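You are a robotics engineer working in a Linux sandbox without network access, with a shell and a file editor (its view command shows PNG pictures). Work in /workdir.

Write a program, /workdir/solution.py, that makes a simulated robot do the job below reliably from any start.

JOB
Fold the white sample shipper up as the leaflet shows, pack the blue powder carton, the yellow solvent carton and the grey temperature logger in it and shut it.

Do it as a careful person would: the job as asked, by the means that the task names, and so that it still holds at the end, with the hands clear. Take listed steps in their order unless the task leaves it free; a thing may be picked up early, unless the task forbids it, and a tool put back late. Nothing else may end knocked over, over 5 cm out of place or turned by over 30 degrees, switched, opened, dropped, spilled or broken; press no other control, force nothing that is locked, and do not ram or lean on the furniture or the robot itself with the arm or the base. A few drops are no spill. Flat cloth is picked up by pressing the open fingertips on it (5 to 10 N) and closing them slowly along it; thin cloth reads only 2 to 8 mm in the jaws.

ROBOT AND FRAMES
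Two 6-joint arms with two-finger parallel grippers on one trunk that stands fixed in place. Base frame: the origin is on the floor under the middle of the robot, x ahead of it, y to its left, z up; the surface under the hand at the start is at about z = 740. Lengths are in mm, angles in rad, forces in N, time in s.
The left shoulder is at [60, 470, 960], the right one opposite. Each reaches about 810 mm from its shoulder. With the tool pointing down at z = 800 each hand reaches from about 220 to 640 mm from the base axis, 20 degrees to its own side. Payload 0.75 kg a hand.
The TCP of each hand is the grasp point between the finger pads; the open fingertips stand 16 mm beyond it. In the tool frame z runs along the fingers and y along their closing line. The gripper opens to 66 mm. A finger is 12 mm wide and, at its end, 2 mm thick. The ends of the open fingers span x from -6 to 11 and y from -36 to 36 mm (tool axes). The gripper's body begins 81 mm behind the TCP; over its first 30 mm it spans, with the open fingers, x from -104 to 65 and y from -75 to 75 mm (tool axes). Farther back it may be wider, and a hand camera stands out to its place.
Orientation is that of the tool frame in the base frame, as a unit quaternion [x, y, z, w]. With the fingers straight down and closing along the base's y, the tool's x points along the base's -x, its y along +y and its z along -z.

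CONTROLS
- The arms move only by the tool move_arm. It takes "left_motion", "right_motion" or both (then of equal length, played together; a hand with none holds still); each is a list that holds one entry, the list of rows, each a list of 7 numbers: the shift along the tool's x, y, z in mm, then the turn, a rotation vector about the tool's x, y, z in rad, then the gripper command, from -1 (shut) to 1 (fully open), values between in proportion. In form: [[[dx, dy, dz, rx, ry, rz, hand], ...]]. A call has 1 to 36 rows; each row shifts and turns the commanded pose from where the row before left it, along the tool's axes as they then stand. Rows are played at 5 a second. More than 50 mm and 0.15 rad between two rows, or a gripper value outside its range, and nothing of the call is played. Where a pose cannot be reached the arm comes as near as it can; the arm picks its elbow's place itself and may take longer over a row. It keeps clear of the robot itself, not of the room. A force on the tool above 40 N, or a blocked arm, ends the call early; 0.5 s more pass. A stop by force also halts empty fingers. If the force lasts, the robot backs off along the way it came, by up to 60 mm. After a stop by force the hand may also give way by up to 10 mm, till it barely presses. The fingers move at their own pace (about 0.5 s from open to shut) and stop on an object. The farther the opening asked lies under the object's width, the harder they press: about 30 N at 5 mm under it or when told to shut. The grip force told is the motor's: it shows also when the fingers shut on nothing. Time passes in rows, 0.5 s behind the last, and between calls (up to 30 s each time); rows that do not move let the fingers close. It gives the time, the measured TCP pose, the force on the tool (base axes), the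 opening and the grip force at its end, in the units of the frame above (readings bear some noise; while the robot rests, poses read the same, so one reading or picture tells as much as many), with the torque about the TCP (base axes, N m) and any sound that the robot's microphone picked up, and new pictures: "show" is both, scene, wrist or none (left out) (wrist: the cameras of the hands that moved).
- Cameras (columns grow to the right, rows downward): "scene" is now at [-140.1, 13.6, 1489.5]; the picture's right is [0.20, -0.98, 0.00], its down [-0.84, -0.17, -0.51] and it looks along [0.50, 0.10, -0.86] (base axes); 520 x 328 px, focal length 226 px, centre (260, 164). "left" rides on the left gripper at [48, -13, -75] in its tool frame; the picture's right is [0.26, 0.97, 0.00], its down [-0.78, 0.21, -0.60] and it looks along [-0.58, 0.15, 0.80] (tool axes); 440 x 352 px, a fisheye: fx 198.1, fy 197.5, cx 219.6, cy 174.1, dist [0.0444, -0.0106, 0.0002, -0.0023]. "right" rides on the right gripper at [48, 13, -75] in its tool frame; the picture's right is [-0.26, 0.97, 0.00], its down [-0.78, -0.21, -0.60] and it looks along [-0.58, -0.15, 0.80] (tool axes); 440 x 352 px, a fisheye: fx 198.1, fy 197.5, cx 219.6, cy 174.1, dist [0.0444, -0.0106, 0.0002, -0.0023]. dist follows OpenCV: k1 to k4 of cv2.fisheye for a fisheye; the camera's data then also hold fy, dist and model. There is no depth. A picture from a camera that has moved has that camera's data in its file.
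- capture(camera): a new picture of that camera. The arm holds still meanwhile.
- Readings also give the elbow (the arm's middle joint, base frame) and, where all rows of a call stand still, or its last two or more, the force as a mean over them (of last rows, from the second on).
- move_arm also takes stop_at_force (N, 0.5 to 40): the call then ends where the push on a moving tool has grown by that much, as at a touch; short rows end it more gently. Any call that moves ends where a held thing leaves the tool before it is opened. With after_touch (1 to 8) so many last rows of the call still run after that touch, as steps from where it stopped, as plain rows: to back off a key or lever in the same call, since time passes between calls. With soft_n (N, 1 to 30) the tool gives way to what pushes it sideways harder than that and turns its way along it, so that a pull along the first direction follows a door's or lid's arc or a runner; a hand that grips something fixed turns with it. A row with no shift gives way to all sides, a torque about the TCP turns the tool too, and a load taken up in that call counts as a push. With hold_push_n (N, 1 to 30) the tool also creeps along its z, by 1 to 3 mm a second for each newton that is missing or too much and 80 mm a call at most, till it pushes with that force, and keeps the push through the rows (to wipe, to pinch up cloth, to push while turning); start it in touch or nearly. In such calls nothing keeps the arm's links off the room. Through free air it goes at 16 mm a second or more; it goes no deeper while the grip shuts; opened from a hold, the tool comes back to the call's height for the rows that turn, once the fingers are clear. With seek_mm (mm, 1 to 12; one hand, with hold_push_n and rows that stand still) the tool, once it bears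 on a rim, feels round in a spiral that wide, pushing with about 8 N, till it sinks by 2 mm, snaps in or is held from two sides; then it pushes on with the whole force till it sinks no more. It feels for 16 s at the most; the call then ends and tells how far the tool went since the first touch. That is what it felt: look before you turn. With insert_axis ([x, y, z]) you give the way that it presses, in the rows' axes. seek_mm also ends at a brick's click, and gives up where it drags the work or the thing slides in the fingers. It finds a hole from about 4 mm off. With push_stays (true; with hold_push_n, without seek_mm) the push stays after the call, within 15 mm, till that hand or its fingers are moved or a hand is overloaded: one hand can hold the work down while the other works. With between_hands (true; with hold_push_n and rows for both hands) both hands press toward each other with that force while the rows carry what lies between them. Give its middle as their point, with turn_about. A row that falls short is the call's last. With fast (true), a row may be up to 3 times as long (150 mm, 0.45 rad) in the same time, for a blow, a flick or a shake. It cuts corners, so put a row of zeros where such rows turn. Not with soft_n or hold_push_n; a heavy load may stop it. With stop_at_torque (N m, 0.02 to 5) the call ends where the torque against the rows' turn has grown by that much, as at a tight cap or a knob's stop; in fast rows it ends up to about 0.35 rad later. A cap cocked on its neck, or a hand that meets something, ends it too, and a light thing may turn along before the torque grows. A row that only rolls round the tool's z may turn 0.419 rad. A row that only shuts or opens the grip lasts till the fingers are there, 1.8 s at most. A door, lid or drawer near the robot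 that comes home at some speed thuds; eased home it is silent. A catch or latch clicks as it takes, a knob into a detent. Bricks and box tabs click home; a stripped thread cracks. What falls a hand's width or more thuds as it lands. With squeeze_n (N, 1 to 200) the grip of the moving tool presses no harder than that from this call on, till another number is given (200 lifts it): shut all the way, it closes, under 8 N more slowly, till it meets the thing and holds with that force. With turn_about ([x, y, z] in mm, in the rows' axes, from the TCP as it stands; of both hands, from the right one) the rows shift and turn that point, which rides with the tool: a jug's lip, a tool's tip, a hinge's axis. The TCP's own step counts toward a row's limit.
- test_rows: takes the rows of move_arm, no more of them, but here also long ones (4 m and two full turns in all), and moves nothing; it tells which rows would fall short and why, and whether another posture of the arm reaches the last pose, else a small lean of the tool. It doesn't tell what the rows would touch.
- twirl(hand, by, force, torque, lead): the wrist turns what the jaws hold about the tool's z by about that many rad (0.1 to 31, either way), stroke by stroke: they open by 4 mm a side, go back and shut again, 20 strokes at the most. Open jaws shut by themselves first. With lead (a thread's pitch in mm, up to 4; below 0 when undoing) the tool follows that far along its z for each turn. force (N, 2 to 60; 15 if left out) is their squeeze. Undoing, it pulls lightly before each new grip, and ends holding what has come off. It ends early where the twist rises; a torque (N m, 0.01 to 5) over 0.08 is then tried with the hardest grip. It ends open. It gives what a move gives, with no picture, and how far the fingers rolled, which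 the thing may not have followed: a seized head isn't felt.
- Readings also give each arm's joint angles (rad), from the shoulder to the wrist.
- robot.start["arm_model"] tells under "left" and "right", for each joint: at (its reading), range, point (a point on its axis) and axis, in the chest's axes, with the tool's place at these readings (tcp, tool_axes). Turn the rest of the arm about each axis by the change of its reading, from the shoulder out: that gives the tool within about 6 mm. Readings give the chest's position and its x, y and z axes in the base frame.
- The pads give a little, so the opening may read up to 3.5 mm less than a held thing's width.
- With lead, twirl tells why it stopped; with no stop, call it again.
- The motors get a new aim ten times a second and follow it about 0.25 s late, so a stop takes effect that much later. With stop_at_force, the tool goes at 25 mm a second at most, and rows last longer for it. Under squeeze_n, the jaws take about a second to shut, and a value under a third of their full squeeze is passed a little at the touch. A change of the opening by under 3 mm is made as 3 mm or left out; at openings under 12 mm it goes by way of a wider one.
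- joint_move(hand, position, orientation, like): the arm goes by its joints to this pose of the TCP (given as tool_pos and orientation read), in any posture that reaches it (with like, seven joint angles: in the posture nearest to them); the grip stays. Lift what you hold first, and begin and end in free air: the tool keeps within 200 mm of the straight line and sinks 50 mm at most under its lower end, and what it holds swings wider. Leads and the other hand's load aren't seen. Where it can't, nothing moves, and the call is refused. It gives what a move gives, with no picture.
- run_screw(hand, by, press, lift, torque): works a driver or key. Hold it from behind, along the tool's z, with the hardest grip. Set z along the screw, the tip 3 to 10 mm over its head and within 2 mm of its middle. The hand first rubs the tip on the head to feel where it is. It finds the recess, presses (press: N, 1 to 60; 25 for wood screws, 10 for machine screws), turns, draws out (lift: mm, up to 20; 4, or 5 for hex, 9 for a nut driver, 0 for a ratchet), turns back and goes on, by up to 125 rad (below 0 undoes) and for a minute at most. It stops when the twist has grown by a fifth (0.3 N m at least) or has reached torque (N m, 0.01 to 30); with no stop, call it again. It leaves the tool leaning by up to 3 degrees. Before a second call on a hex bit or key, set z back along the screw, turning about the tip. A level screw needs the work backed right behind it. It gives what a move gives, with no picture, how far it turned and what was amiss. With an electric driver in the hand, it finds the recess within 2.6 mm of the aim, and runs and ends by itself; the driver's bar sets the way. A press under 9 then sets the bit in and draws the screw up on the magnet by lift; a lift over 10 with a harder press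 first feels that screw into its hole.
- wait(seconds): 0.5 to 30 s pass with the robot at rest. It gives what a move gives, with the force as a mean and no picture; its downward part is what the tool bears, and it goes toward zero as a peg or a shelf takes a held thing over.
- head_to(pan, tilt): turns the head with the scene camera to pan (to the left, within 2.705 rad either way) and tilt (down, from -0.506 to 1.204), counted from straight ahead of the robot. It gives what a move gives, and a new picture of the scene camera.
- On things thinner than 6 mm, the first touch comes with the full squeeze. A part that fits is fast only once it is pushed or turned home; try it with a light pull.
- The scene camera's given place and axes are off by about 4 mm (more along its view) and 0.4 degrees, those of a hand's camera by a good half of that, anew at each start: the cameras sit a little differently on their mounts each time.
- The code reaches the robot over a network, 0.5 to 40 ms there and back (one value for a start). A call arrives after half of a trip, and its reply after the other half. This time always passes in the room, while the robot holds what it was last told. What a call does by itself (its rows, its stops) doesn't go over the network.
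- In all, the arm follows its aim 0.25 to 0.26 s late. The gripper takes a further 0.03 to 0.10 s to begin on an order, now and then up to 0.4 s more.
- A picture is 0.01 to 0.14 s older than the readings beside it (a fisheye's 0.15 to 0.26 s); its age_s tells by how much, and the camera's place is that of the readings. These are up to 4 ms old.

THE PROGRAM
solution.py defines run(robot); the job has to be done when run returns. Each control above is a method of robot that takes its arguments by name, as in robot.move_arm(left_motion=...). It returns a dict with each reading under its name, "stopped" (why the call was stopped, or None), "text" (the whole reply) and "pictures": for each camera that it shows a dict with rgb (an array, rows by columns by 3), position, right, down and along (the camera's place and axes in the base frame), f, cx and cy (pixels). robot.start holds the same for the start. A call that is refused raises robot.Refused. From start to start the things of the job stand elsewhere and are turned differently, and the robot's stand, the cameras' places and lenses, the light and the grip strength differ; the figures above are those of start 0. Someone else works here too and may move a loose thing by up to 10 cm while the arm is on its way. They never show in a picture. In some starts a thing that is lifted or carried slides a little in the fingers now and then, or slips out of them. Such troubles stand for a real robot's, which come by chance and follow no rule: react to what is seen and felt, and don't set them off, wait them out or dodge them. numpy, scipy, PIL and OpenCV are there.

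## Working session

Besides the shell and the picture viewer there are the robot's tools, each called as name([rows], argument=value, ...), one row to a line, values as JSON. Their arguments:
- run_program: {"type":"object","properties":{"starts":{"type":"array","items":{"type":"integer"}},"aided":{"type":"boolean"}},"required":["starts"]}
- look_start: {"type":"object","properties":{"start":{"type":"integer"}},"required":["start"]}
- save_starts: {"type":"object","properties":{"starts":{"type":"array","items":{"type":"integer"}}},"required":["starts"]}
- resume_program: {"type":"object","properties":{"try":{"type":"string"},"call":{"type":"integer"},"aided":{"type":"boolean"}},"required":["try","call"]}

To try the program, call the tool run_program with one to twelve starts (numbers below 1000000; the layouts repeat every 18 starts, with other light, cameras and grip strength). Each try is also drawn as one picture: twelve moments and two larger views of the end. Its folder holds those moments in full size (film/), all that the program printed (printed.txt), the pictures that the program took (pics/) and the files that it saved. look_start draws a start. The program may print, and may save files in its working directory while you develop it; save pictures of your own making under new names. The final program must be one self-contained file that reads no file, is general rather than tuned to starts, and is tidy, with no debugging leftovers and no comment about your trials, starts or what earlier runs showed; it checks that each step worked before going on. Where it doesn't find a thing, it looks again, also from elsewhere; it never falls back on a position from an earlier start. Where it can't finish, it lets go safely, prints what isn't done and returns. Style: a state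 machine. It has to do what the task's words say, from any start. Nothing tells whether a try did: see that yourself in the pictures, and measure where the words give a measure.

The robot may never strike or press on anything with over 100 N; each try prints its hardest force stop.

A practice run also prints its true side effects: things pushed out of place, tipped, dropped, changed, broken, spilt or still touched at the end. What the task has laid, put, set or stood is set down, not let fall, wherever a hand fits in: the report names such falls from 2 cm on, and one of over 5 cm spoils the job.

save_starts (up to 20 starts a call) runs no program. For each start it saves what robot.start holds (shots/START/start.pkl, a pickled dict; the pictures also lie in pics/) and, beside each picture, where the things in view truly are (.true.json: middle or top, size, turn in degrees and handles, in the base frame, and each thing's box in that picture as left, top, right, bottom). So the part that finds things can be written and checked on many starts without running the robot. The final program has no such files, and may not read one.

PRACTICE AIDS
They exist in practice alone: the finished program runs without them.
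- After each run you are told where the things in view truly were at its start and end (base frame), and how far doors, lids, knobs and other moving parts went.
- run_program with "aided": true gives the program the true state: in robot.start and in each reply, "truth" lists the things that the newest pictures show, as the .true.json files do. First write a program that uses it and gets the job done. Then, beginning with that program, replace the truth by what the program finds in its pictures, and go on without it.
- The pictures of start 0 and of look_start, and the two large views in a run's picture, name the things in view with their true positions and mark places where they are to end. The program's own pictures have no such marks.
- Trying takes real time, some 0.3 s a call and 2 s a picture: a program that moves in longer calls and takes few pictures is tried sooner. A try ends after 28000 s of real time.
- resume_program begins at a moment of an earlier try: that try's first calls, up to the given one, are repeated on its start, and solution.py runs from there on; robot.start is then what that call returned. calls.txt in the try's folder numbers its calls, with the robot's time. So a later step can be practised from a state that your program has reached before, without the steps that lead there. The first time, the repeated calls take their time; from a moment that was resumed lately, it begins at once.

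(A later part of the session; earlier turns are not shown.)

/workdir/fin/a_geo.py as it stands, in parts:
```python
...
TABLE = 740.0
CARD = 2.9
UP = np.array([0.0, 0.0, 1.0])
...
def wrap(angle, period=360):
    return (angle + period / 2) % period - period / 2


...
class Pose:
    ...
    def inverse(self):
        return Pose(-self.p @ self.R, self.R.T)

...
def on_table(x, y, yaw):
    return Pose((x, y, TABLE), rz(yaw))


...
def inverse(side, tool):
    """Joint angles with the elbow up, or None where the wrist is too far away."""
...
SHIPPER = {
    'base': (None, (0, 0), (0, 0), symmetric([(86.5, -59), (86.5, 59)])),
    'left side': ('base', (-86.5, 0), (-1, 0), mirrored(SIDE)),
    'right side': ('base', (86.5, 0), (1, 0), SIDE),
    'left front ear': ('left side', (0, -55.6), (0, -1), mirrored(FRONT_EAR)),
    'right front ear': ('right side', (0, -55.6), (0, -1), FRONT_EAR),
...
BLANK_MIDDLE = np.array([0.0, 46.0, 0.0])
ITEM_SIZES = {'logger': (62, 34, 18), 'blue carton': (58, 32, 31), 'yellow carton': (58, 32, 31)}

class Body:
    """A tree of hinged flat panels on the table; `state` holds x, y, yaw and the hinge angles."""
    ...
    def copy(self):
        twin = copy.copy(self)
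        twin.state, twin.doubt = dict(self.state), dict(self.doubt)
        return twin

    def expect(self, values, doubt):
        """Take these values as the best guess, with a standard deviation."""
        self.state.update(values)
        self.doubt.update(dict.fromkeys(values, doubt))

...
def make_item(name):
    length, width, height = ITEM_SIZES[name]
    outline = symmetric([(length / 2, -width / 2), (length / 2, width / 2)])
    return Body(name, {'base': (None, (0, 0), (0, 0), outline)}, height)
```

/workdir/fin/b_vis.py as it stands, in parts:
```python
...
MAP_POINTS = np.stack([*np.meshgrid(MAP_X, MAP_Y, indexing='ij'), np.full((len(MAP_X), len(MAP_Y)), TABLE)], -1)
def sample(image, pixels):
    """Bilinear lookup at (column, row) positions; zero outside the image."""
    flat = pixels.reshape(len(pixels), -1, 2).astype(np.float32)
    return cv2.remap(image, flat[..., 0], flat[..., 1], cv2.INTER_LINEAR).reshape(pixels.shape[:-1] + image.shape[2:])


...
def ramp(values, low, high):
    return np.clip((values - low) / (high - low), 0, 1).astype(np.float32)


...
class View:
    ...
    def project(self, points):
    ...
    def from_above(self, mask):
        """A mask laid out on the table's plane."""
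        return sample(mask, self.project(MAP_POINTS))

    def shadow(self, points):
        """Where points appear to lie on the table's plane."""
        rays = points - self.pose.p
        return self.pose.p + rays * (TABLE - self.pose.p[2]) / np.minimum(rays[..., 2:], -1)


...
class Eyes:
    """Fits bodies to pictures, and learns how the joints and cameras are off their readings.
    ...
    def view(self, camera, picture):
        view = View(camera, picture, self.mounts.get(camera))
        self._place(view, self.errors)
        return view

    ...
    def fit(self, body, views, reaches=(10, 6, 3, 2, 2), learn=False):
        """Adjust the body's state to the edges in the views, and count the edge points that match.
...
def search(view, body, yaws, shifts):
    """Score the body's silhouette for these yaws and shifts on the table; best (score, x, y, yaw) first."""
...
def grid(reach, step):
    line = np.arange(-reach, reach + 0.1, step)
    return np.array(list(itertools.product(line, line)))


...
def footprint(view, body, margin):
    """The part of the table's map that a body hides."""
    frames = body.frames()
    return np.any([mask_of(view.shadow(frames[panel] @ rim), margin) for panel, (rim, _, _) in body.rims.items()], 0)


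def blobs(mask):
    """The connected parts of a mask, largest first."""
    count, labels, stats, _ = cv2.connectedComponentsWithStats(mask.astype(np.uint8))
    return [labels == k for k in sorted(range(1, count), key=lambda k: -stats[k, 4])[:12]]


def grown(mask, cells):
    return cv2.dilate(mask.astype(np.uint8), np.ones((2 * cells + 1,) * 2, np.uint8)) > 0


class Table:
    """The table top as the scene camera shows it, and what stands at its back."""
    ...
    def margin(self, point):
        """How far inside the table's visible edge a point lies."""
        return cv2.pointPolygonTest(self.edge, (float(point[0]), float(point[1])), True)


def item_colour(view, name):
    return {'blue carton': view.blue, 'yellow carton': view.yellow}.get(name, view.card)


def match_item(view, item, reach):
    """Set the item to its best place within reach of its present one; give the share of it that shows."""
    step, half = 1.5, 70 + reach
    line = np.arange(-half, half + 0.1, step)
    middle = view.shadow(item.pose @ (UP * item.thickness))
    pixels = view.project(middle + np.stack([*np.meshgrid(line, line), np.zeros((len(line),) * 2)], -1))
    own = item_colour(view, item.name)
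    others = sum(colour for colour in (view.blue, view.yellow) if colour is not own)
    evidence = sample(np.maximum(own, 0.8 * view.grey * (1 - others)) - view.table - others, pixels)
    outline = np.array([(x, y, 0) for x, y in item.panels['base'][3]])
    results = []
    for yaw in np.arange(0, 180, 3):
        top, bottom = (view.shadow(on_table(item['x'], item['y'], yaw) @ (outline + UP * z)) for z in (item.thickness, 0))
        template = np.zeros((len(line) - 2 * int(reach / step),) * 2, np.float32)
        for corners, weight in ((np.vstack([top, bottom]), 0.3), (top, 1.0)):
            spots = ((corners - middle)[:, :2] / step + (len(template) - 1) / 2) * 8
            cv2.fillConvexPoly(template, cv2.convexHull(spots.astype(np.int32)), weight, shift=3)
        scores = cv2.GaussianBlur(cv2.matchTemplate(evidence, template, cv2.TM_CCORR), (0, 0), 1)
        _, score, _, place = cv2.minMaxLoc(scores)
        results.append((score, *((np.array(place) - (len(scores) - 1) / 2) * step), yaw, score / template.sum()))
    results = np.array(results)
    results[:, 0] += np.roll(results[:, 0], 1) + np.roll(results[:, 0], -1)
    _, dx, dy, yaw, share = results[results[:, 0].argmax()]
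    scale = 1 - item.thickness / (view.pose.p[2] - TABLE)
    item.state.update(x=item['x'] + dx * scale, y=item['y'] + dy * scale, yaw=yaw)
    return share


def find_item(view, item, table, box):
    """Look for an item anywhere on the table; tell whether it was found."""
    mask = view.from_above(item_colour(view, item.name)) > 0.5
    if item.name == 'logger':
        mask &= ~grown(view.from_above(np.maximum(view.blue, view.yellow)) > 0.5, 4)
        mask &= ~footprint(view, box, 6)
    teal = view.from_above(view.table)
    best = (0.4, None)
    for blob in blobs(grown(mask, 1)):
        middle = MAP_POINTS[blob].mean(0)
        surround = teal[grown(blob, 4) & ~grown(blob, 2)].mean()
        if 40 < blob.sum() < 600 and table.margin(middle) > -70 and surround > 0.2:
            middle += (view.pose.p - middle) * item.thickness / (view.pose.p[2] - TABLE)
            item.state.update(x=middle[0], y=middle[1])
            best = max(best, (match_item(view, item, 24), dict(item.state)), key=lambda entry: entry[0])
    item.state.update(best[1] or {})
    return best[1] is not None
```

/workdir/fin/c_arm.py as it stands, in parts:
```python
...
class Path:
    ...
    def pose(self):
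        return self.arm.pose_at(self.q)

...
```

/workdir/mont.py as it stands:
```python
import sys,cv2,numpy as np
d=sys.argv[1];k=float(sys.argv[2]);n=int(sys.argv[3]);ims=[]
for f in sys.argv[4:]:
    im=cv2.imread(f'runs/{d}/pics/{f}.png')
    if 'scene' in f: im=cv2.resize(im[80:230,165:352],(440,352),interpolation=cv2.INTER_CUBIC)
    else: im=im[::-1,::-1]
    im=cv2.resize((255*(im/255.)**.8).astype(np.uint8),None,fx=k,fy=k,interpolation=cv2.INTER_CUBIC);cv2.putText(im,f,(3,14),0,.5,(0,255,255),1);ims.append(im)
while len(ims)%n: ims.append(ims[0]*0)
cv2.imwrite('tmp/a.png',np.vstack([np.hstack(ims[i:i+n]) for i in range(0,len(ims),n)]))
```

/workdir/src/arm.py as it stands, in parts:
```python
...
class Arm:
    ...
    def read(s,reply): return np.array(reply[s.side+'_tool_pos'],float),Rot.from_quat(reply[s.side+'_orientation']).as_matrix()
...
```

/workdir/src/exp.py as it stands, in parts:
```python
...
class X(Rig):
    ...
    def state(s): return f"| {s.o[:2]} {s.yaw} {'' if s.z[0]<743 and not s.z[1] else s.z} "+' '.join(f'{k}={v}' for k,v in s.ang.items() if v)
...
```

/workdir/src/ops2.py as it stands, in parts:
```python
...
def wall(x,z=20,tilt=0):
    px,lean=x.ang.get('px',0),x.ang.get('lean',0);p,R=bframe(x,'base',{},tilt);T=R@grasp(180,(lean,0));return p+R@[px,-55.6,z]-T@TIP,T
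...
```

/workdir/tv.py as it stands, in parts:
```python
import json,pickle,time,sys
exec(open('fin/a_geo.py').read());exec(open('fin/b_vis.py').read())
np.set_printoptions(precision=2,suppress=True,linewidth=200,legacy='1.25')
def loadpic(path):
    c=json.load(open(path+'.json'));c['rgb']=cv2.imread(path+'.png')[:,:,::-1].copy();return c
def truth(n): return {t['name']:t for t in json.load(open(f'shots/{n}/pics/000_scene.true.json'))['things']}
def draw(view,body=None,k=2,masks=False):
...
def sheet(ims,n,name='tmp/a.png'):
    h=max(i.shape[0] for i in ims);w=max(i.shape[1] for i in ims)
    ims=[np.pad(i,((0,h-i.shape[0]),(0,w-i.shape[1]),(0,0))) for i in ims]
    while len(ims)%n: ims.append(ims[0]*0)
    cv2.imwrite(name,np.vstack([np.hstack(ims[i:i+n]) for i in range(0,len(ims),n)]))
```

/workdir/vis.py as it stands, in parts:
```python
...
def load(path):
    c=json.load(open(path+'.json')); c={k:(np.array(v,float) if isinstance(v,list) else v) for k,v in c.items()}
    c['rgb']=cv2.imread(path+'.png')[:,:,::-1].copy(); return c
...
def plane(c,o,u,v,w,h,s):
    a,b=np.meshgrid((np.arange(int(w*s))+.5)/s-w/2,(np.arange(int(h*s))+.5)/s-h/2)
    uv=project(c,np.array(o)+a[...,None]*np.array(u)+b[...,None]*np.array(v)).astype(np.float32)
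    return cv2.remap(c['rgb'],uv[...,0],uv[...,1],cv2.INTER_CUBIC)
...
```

View /workdir/runs/041_start0/film.png

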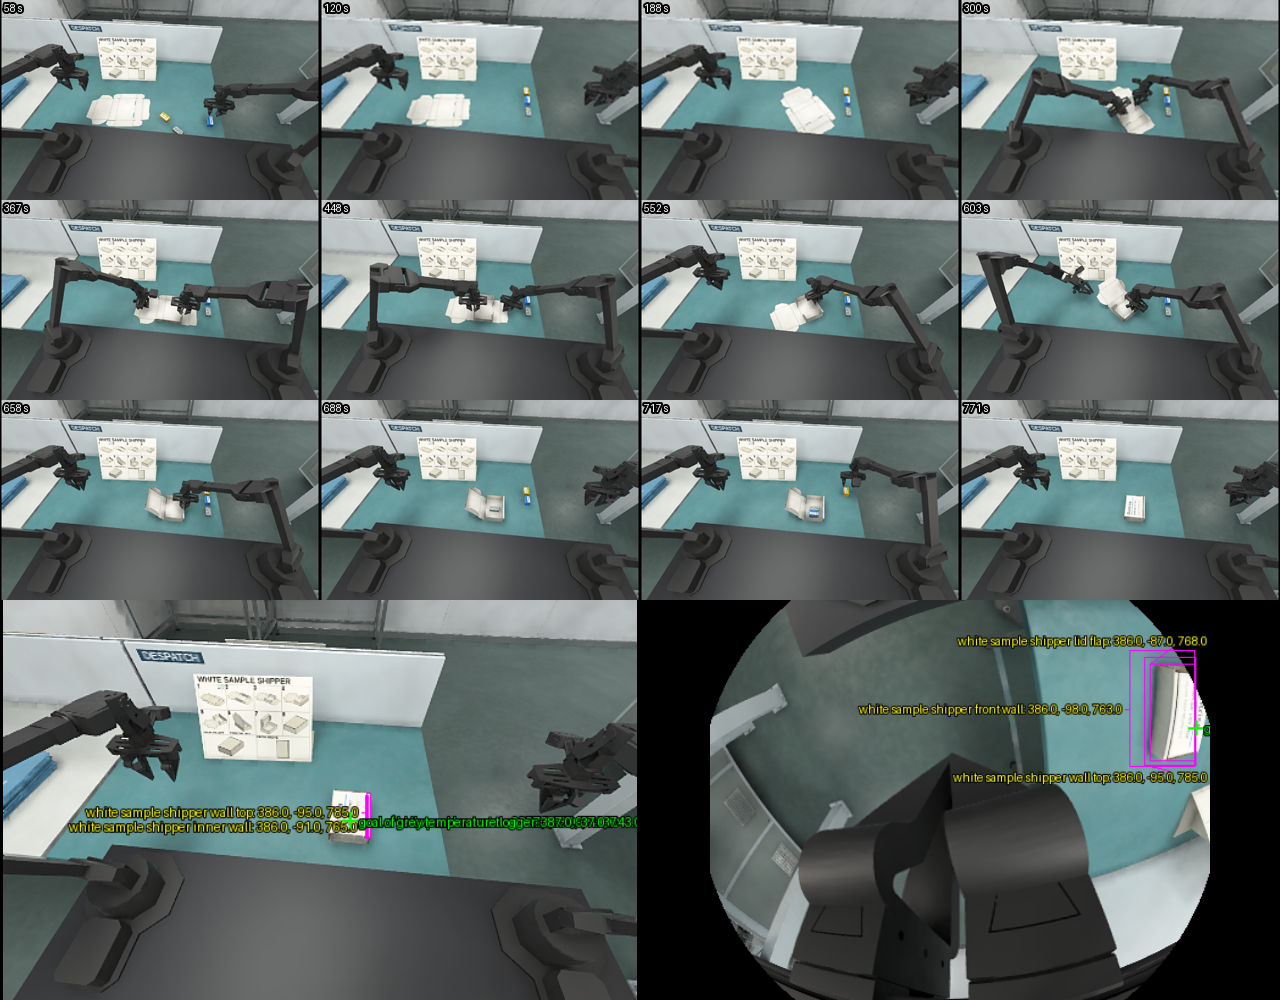

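```bash
cd /workdir && head -32 runs/041_start0/printed.txt; ls runs/041_start0/film
```

```text
== 103 FRONT_EARS t=309 real=193
104 slide.stroke 270-0 at 352 -9 -53 err -4 6 1 LS80(-1) RS78(-1)
106 stroke.feel left miss 0.6
106 stroke.feel right miss -0.5
108 stroke.find_box 159-0 at 368 -25 -13 err -5 8 0 
108 slide.stroke 370-0 at 368 -25 -13 err -4 7 0 
109 slide.stroke 356-0 at 368 -25 -13 err -4 8 0 
111 stroke.feel left miss 0.8
111 stroke.feel right miss 0.5
113 stroke.find_box 168-0 at 372 -28 -3 err -4 6 0 
113 slide.stroke 370-0 at 372 -28 -3 err -4 7 0 
115 front_ears.hold_down 261-0 at 372 -28 -3 err -3 6 0 
117 ears.take 177-0 at 372 -28 -3 err -3 6 0 
122 ears.fold 226-0 217-0 210-0 at 372 -28 -3 err -3 6 0 LFE86(+0)
123 ears.take 311-0 at 372 -28 -3 err -2 6 0 
128 ears.fold 247-0 223-5 216-18 at 373 -28 -3 err -4 5 0 RFE87(-0)
== 130 BACK_EARS t=400 real=287
131 slide.stroke 362-0 at 373 -28 -3 err -4 7 1 
133 stroke.feel left miss -0.3
133 stroke.feel right miss 0.3
135 stroke.find_box 170-0 at 379 30 0 err -4 7 0 
135 slide.stroke 361-0 at 379 30 0 err -4 7 0 
137 back_ears.hold_down 332-0 at 379 30 0 err -4 7 0 
139 ears.take 176-0 at 379 30 0 err -4 7 0 
144 ears.fold 264-0 261-0 249-0 at 379 30 0 err -3 7 0 LBE86(-1)
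145 ears.take 258-0 at 379 30 0 err -4 7 0 
150 ears.fold 275-0 255-5 248-11 at 379 30 0 err -4 8 0 RBE86(-1)
== 152 FRONT_WALL t=480 real=371
153 rock.take 232-0 at 379 29 0 err -3 5 0 
157 front_wall.rock 226-0 227-0 227-0 at 382 22 -1 err -4 6 1 FW18(+2)
158 front_wall.hold_down 273-0 at 382 22 -1 err -7 5 1 
160 front_wall 254-0 at 383 20 -1 err -6 7 1 
00_58s.png
01_120s.png
02_188s.png
03_300s.png
04_367s.png
05_448s.png
06_552s.png
07_603s.png
08_658s.png
09_688s.png
10_717s.png
11_771s.png
```

```bash
cd /workdir && cp -r fin tmp/fin_v1 && ls runs/041_start0/pics | grep png | tail -32 | tr '\n' ' '
```

```text
219_scene.png 221_right.png 221_scene.png 222_left.png 222_scene.png 227_left.png 227_scene.png 228_left.png 228_scene.png 233_left.png 233_scene.png 235_right.png 235_scene.png 238_scene.png 239_right.png 239_scene.png 242_right.png 242_scene.png 244_scene.png 245_right.png 245_scene.png 248_right.png 248_scene.png 250_scene.png 251_right.png 251_scene.png 254_right.png 254_scene.png 256_left.png 256_right.png 256_scene.png 268_scene.png 
```

```bash
cd /workdir && python3 mont.py 041_start0 0.9 3 242_right 248_right 254_right 250_scene 256_scene 268_scene
```

```text
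(no output)
```

View /workdir/tmp/a.png

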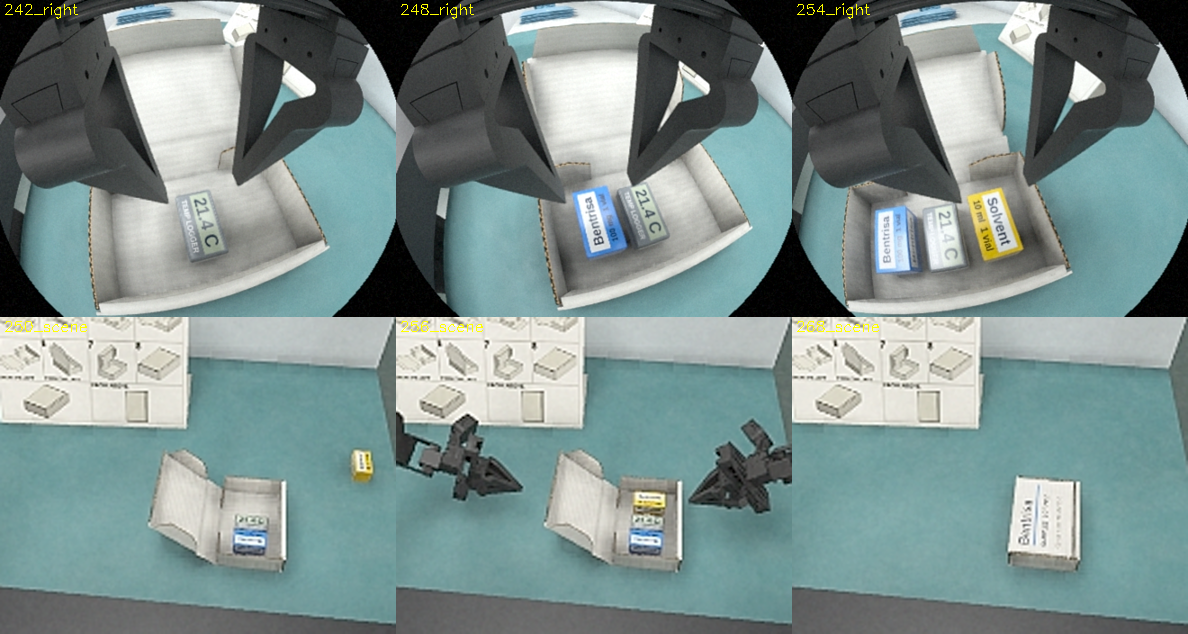

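```bash
cd /workdir
python3 - <<'E'
p='fin/b_vis.py';s=open(p).read()
old=s[s.index("def item_colour"):s.index("    outline = np.array([(x, y, 0) for x, y in item.panels['base'][3]])")]
new='''def item_colour(view, name):
    return {'blue carton': view.blue, 'yellow carton': view.yellow}.get(name, view.card)


def item_evidence(view, name, pixels, boxed):
    """How much these pixels speak for or against an item. In the box, only its colour or print tells it from card."""
    own = item_colour(view, name)
    others = sum(colour for colour in (view.blue, view.yellow) if colour is not own)
    if not boxed:
        return sample(np.maximum(own, 0.8 * view.grey * (1 - others)) - view.table - others, pixels)
    closed = lambda image, size: cv2.morphologyEx(image, cv2.MORPH_CLOSE, cv2.getStructuringElement(cv2.MORPH_ELLIPSE, (size, size)))
    if name == 'logger':
        own = ramp(1 - view.light / (closed(view.light, 7) + 10), 0.15, 0.3)
    return 1.3 * closed(sample(own, pixels), 15) - 2 * closed(sample(others, pixels), 15) - 0.3


def match_item(view, item, reach, boxed=False):
    """Set the item to its best place within reach of its present one; give the share of it that shows."""
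    step, half = 1.5, 70 + reach
    line = np.arange(-half, half + 0.1, step)
    middle = view.shadow(item.pose @ (UP * item.thickness))
    pixels = view.project(middle + np.stack([*np.meshgrid(line, line), np.zeros((len(line),) * 2)], -1))
    evidence = item_evidence(view, item.name, pixels, boxed)
'''
s=s.replace(old,new)
open(p,'w').write(s)
E
cat > tmp/v.py <<'E'
exec(open('tv.py').read())
ims=[]
st=pickle.load(open('shots/0/start.pkl','rb'))
for f in ('235_right','242_right','248_right','254_right'):
    p=loadpic('runs/041_start0/pics/'+f)
    e=Eyes(st);e.errors[13:19]=[-1.2,-.4,.5,5.3,-.5,.8];v=e.view('right',p)
    out=[]
    for n in ITEM_SIZES:
        it=make_item(n);it.state.update(x=384,y=-29)
        sh=match_item(v,it,72,True);out.append(f"{n[:4]} {sh:.2f} {it['x']:.0f} {it['y']:.0f} {it['yaw']:.0f}")
    print(f,*out,sep=' | ')
    line=np.arange(-140,140,1.5);px=v.project(np.array([384,-29,760])+np.stack([*np.meshgrid(line,line),np.zeros((len(line),)*2)],-1))
    ims+=[cv2.cvtColor(((item_evidence(v,n,px,True)+.5)*170).clip(0,255).astype(np.uint8),cv2.COLOR_GRAY2BGR) for n in ITEM_SIZES]
sheet(ims,6)
E
python3 tmp/v.py
```

```text
235_right | logg 0.90 414 -89 90 | blue -0.30 336 -81 45 | yell -0.30 336 -81 45
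242_right | logg 0.61 448 33 30 | blue -0.30 389 -78 54 | yell -0.30 389 -78 54
248_right | logg 0.88 383 -26 90 | blue 0.87 342 -24 90 | yell -0.30 405 -8 42
254_right | logg 0.71 368 36 162 | blue 0.22 341 -25 90 | yell 0.93 431 -28 90
```

View /workdir/tmp/a.png

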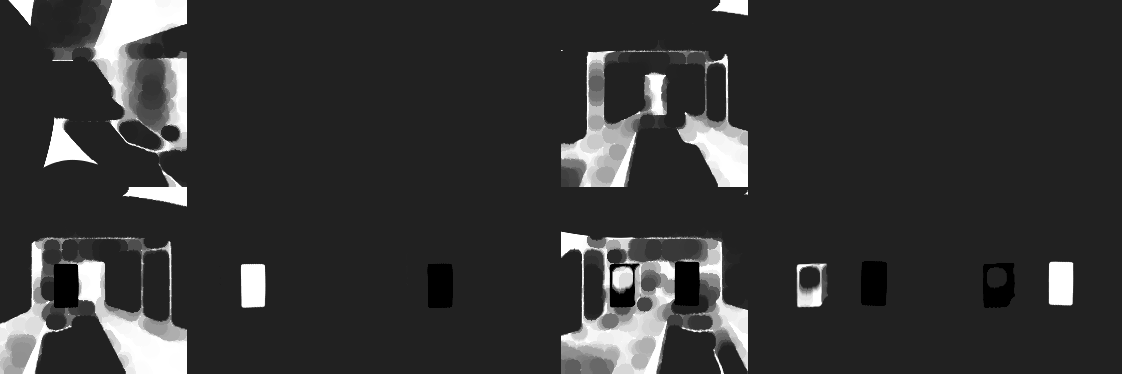

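```bash
cd /workdir && python3 - <<'E'
p='fin/b_vis.py';s=open(p).read()
old=s[s.index("def item_evidence"):s.index("    outline = np.array([(x, y, 0) for x, y in item.panels['base'][3]])")]
new='''def closed(image, size):
    return cv2.morphologyEx(image, cv2.MORPH_CLOSE, cv2.getStructuringElement(cv2.MORPH_ELLIPSE, (size, size)))


def item_evidence(view, item, points, tray):
    """How much these points speak for or against an item. In the tray, only colour or print tell it from card."""
    own, pixels = item_colour(view, item.name), view.project(points)
    others = sum(colour for colour in (view.blue, view.yellow) if colour is not own)
    if tray is None:
        return sample(np.maximum(own, 0.8 * view.grey * (1 - others)) - view.table - others, pixels)
    if item.name == 'logger':
        paper = closed(view.light, 7)
        floor = (abs(tray.inverse() @ points - [0, 3, 0])[..., :2] < [76, 46]).all(-1)
        marks = sample(ramp(1 - view.light / (paper + 10), 0.12, 0.22) * closed(view.grey, 7), pixels) * floor
    else:
        marks = sample(own, pixels)
    return 1.3 * closed(marks, 17) - 2 * closed(sample(others, pixels), 17) - 0.3


def match_item(view, item, reach, tray=None):
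    """Set the item to its best place within reach of its present one; give the share of it that shows."""
    step, half = 1.5, 70 + reach
    line = np.arange(-half, half + 0.1, step)
    middle = item.pose @ (UP * item.thickness)
    evidence = item_evidence(view, item, middle + np.stack([*np.meshgrid(line, line), np.zeros((len(line),) * 2)], -1), tray)
'''
s=s.replace(old,new)
s=s.replace("""        top, bottom = (view.shadow(on_table(item['x'], item['y'], yaw) @ (outline + UP * z)) for z in (item.thickness, 0))
""","""        top, bottom = (view.shadow(on_table(item['x'], item['y'], yaw) @ (outline + UP * z), middle[2])
                       for z in (item.thickness, 0))
""")
s=s.replace("""    scale = 1 - item.thickness / (view.pose.p[2] - TABLE)
    item.state.update(x=item['x'] + dx * scale, y=item['y'] + dy * scale, yaw=yaw)
""","""    item.state.update(x=item['x'] + dx, y=item['y'] + dy, yaw=yaw)
""")
s=s.replace('''    def shadow(self, points):
        """Where points appear to lie on the table's plane."""
        rays = points - self.pose.p
        return self.pose.p + rays * (TABLE - self.pose.p[2]) / np.minimum(rays[..., 2:], -1)''','''    def shadow(self, points, height=TABLE):
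        """Where points appear to lie on a level plane."""
        rays = points - self.pose.p
        return self.pose.p + rays * (height - self.pose.p[2]) / np.minimum(rays[..., 2:], -1)''')
s=s.replace("""            middle += (view.pose.p - middle) * item.thickness / (view.pose.p[2] - TABLE)
            item.state.update(x=middle[0], y=middle[1])
""","""            item.state.update(zip('xy', view.shadow(middle, TABLE + item.thickness)))
""")
open(p,'w').write(s)
E
cat > tmp/v.py <<'E'
exec(open('tv.py').read())
ims=[]
st=pickle.load(open('shots/0/start.pkl','rb'))
for f in ('242_right','248_right','254_right'):
    p=loadpic('runs/041_start0/pics/'+f)
    e=Eyes(st);e.errors[13:19]=[-1.2,-.4,.5,5.3,-.5,.8];v=e.view('right',p)
    out=[];T=on_table(384,-29,0)
    for n in ITEM_SIZES:
        it=make_item(n);it.state.update(x=384,y=-29)
        sh=match_item(v,it,72,T);out.append(f"{n[:4]} {sh:.2f} {it['x']:.0f} {it['y']:.0f} {it['yaw']:.0f}")
        line=np.arange(-140,140,1.5);px=np.array([384,-29,760])+np.stack([*np.meshgrid(line,line),np.zeros((len(line),)*2)],-1)
        ims+=[cv2.cvtColor(((item_evidence(v,it,px,T)+.5)*170).clip(0,255).astype(np.uint8),cv2.COLOR_GRAY2BGR)]
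    print(f,*out,sep=' | ')
sheet(ims,6)
# survey check on all layouts
for n in range(18):
    st=pickle.load(open(f'shots/{n}/start.pkl','rb'));T=truth(n);e=Eyes(st);v=e.view('scene',st['pictures']['scene'])
    b=Body('s',SHIPPER,CARD);b.expect({'x':420,'y':200,'yaw':0},200)
    f=search(v,b,np.arange(-180,181,5),grid(260,6));b.expect(dict(zip(('x','y','yaw'),f[0][1:])),6);e.fit(b,[v])
    t=Table(v,b);o=[]
    for k,tn in {'logger':'grey temperature logger','blue carton':'blue powder carton','yellow carton':'yellow solvent carton'}.items():
        it=make_item(k);ok=find_item(v,it,t,b);c=T.get(tn)
        o.append(f"{k[:4]} "+('-' if not ok else f"{it['x']-c['centre'][0]:.0f},{it['y']-c['centre'][1]:.0f},{wrap(it['yaw']-c['yaw'],180):.0f}" if c else '??'))
    print(n,f"{b['x']:.0f} {b['y']:.0f} {b['yaw']:.0f} front {t.front:.0f} back {t.back:.0f} right {t.edge[:,0,1].min():.0f}",*o,sep=' | ')
E
python3 tmp/v.py
```

```text
242_right | logg 0.63 386 -26 90 | blue -0.30 447 -95 51 | yell -0.30 447 -95 51
248_right | logg 0.61 387 -26 93 | blue 0.87 342 -24 90 | yell -0.30 441 -101 39
254_right | logg 0.41 394 -28 90 | blue 0.36 340 -24 90 | yell 0.91 430 -28 90
0 | 369 280 6 front 212 back 632 right -336 | logg 5,0,-3 | blue 7,3,2 | yell 8,1,4
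1 | 425 242 60 front 212 back 600 right -284 | logg -2,1,-1 | blue -0,-0,0 | yell 2,2,3
2 | 432 119 -23 front 220 back 640 right -444 | logg 363,241,30 | blue -3,-4,0 | yell 0,-4,0
3 | 472 185 70 front 252 back 672 right -276 | logg -2,11,-1 | blue 0,11,-1 | yell -1,10,2
4 | 326 335 -79 front 192 back 608 right -288 | logg 3,-0,-1 | blue 2,0,3 | yell 5,1,0
5 | 397 239 -69 front 204 back 624 right -336 | logg -2,3,1 | blue -4,2,4 | yell 1,4,-6
6 | 486 190 -25 front 220 back 640 right -344 | logg -201,69,22 | blue -3,-3,-1 | yell 3,-5,2
7 | 446 168 -3 front 248 back 668 right -384 | logg -6,4,-2 | blue -9,6,5 | yell -5,6,-1
8 | 340 342 42 front 196 back 588 right -284 | logg 1,-1,-2 | blue -0,-4,-2 | yell 4,0,3
9 | 391 265 -95 front 216 back 636 right -296 | logg -2,-4,1 | blue -6,-4,0 | yell -3,-7,2
10 | 473 262 -13 front 304 back 688 right -336 | logg 5,3,0 | blue 4,4,1 | yell 5,3,3
11 | 460 334 -158 front 188 back 608 right -280 | logg 3,4,0 | blue - | yell 4,4,3
12 | 512 220 120 front 244 back 664 right -332 | logg -2,7,-1 | blue -4,6,2 | yell -3,7,1
13 | 563 246 -1 front 304 back 724 right -340 | logg 0,-1,-2 | blue -0,-4,-1 | yell 3,-2,-1
14 | 540 220 0 front 244 back 664 right -376 | logg -9,8,0 | blue -12,11,-1 | yell -11,8,1
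15 | 255 301 25 front 196 back 608 right -292 | logg 3,-4,1 | blue 1,-2,-2 | yell 4,-4,5
16 | 462 235 -13 front 300 back 692 right -384 | logg -2,3,0 | blue -3,2,-1 | yell -2,1,1
17 | 322 228 -84 front 200 back 620 right -384 | logg 337,3,-88 | blue 3,-2,-1 | yell 1,-2,-2
```

```bash
cd /workdir && cat > tmp/v.py <<'E'
exec(open('tv.py').read())
ims=[]
for n in (2,6,17,11,13,15):
    st=pickle.load(open(f'shots/{n}/start.pkl','rb'));T=truth(n);e=Eyes(st);v=e.view('scene',st['pictures']['scene'])
    b=Body('s',SHIPPER,CARD);b.expect({'x':420,'y':200,'yaw':0},200)
    f=search(v,b,np.arange(-180,181,5),grid(260,6));b.expect(dict(zip(('x','y','yaw'),f[0][1:])),6);e.fit(b,[v])
    t=Table(v,b);it=make_item('logger');ok=find_item(v,it,t,b)
    im=draw(v,k=2).copy()
    for p,c in [(it.pose.p,(0,0,255))]+[(q,(255,0,0)) for q in t.wall[::10]]+[(np.array([*q[0],740.]),(0,255,255)) for q in t.edge]:
        cv2.circle(im,tuple((v.project(p)*2).astype(int)),6 if c[2]==255 and c[1]==0 else 1,c,2)
    ims.append(im[80:480,240:860]);print(n,ok,it.state,T['grey temperature logger']['centre'])
sheet(ims,2)
E
python3 tmp/v.py
```

```text
2 True {'x': 672.1104155311099, 'y': 163.3541138278119, 'yaw': 81.0} [309.0, -78.0, 749.0]
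6 True {'x': 303.527758038251, 'y': -135.0545655215136, 'yaw': 87.0} [505.0, -204.0, 749.0]
17 True {'x': 655.3811102197557, 'y': 16.847886992738058, 'yaw': 9.0} [318.0, 14.0, 749.0]
11 True {'x': 270.58655983389394, 'y': -34.04507610962267, 'yaw': 99.0} [268.0, -38.0, 749.0]
13 True {'x': 401.10221852271127, 'y': -36.559483726823835, 'yaw': 87.0} [401.0, -36.0, 749.0]
15 True {'x': 289.29362094611645, 'y': -28.40046157207233, 'yaw': 60.0} [286.0, -24.0, 749.0]
```

View /workdir/tmp/a.png

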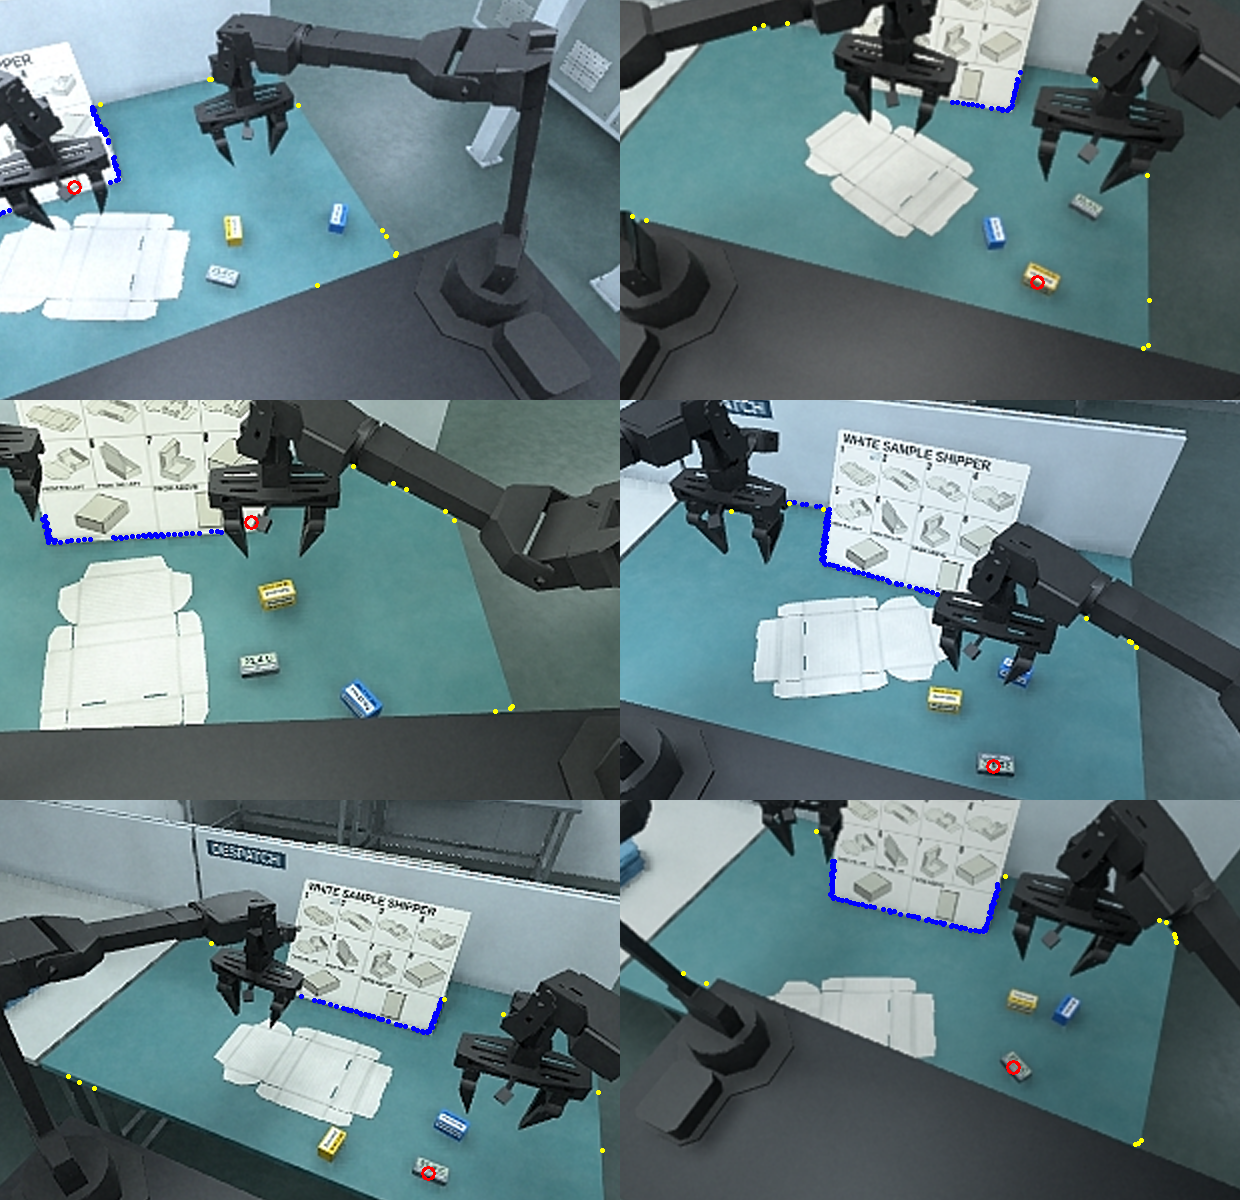

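```bash
cd /workdir && python3 - <<'E'
p='fin/b_vis.py';s=open(p).read()
old=s[s.index("def find_item"):]
new='''def find_item(view, item, table, others):
    """Look for an item anywhere on the table, but not where other bodies are; tell whether it was found."""
    mask = view.from_above(item_colour(view, item.name)) > 0.4
    if item.name == 'logger':
        mask &= ~grown(view.from_above(np.maximum(view.blue, view.yellow)) > 0.4, 4)
        mask &= ~np.any([footprint(view, body, 6) for body in others], 0)
    teal = view.from_above(view.table)
    best = (0.12, None)
    for blob in blobs(grown(mask, 1)):
        middle = MAP_POINTS[blob].mean(0)
        if 40 < blob.sum() < 600 and table.margin(middle) > -70 and middle[0] < table.back + 40:
            item.state.update(zip('xy', view.shadow(middle, TABLE + item.thickness)))
            share = match_item(view, item, 24)
            surround = teal[footprint(view, item, 28) & ~footprint(view, item, 16)].mean()
            if share > 0.3:
                best = max(best, (share * surround, dict(item.state)), key=lambda entry: entry[0])
    item.state.update(best[1] or {})
    return best[1] is not None
'''
s=s.replace(old,new)
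s=s.replace("ITEM_SIZES = ","ITEM_SIZES = ")
open(p,'w').write(s)
p='fin/a_geo.py';s=open(p).read()
s=s.replace("ITEM_SIZES = {'logger': (62, 34, 18), 'blue carton': (58, 32, 31), 'yellow carton': (58, 32, 31)}","ITEM_SIZES = {'blue carton': (58, 32, 31), 'yellow carton': (58, 32, 31), 'logger': (62, 34, 18)}")
open(p,'w').write(s)
E
cat > t7.py <<'E'
exec(open('tv.py').read())
_m=match_item
def match_item(v,it,r):
    s=_m(v,it,r);teal=v.from_above(v.table);LOG.append(f"{s:.2f}*{teal[footprint(v,it,28)&~footprint(v,it,16)].mean():.2f}");return s
for n in map(int,sys.argv[1:]):
    st=pickle.load(open(f'shots/{n}/start.pkl','rb'));T=truth(n);e=Eyes(st);v=e.view('scene',st['pictures']['scene'])
    b=Body('s',SHIPPER,CARD);b.expect({'x':420,'y':200,'yaw':0},200)
    f=search(v,b,np.arange(-180,181,5),grid(260,6));b.expect(dict(zip(('x','y','yaw'),f[0][1:])),6);e.fit(b,[v])
    t=Table(v,b);o=[];oth=[b];c0=T.get('white sample shipper',{'centre':[0,0],'yaw':0})
    for k,tn in {'blue carton':'blue powder carton','yellow carton':'yellow solvent carton','logger':'grey temperature logger'}.items():
        LOG=[];it=make_item(k);ok=find_item(v,it,t,oth);c=T.get(tn)
        if ok: oth.append(it)
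        o.append(f"{k[:1]} "+('-' if not ok else f"{it['x']-c['centre'][0]:.0f},{it['y']-c['centre'][1]:.0f},{wrap(it['yaw']-c['yaw'],180):.0f}" if c else '??')+' '+' '.join(LOG))
    print(n,f"{b['x']-c0['centre'][0]:.0f} {b['y']-c0['centre'][1]:.0f} {wrap(b['yaw']-c0['yaw']):.0f}",*o,sep=' | ')
E
python3 t7.py $(seq 0 17)
```

```text
0 | 7 1 -0 | b 7,3,2 0.76*0.93 | y 8,1,4 0.80*0.97 | l 5,2,-3 0.61*0.54
1 | 1 -2 -0 | b 0,1,0 0.71*0.91 | y 1,1,3 0.77*0.98 | l -3,1,-1 0.62*1.00
2 | 1 -6 0 | b -3,-4,0 0.65*0.94 | y -0,-4,0 0.79*0.92 | l 1,-5,0 0.61*1.00
3 | -0 11 0 | b 0,11,-1 0.73*0.96 | y -1,10,2 0.82*0.96 | l -2,11,-1 0.61*1.00
4 | 9 2 -0 | b 2,-0,3 0.75*0.93 | y 6,0,0 0.84*0.98 | l 3,-0,-1 0.62*1.00
5 | -0 2 0 | b -4,2,4 0.70*0.98 | y 1,4,-6 0.76*0.94 | l -1,3,1 0.63*0.99
6 | 2 -4 0 | b -3,-3,-1 0.76*0.94 | y 4,-5,2 0.77*0.97 | l 3,-5,1 0.65*1.00
7 | -4 2 -0 | b -9,7,5 0.67*0.69 | y -5,6,-1 0.80*0.85 | l -5,4,-2 0.59*1.00
8 | 2 -2 -0 | b -1,-4,-2 0.69*0.54 | y 4,-1,3 0.81*0.95 | l 1,0,-2 0.65*0.87
9 | 3 -4 -1 | b -5,-4,0 0.82*0.96 | y -3,-7,2 0.84*0.87 | l -3,-3,1 0.63*1.00
10 | 8 2 0 | b 4,4,1 0.72*0.92 | y 5,3,3 0.82*0.78 | l 5,3,0 0.66*1.00
11 | 4 5 0 | b 0,3,-2 0.36*0.85 0.37*0.85 | y 5,4,0 0.80*0.95 | l 3,4,0 0.51*0.85 0.04*0.19
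12 | -3 7 0 | b -5,7,2 0.73*0.95 | y -3,7,1 0.81*0.82 | l -3,6,2 0.56*0.98
13 | 2 -4 -1 | b -0,-4,-1 0.70*0.87 | y 3,-1,-1 0.80*0.90 | l -0,-1,-2 0.57*1.00
14 | -9 4 0 | b -11,11,-4 0.73*0.83 | y -10,8,1 0.83*0.91 | l -9,7,0 0.63*1.00
15 | 1 -6 1 | b 1,-3,-2 0.82*0.91 | y 3,-3,5 0.82*0.84 | l 3,-5,1 0.63*0.99 0.59*1.00
16 | 0 1 -0 | b -3,2,-1 0.72*0.95 | y -1,1,1 0.82*0.82 | l -1,3,0 0.61*1.00
17 | 2 -3 0 | b 1,-3,-1 0.76*0.60 | y 2,-1,-2 0.80*0.86 | l 1,-2,-1 0.62*1.00
```

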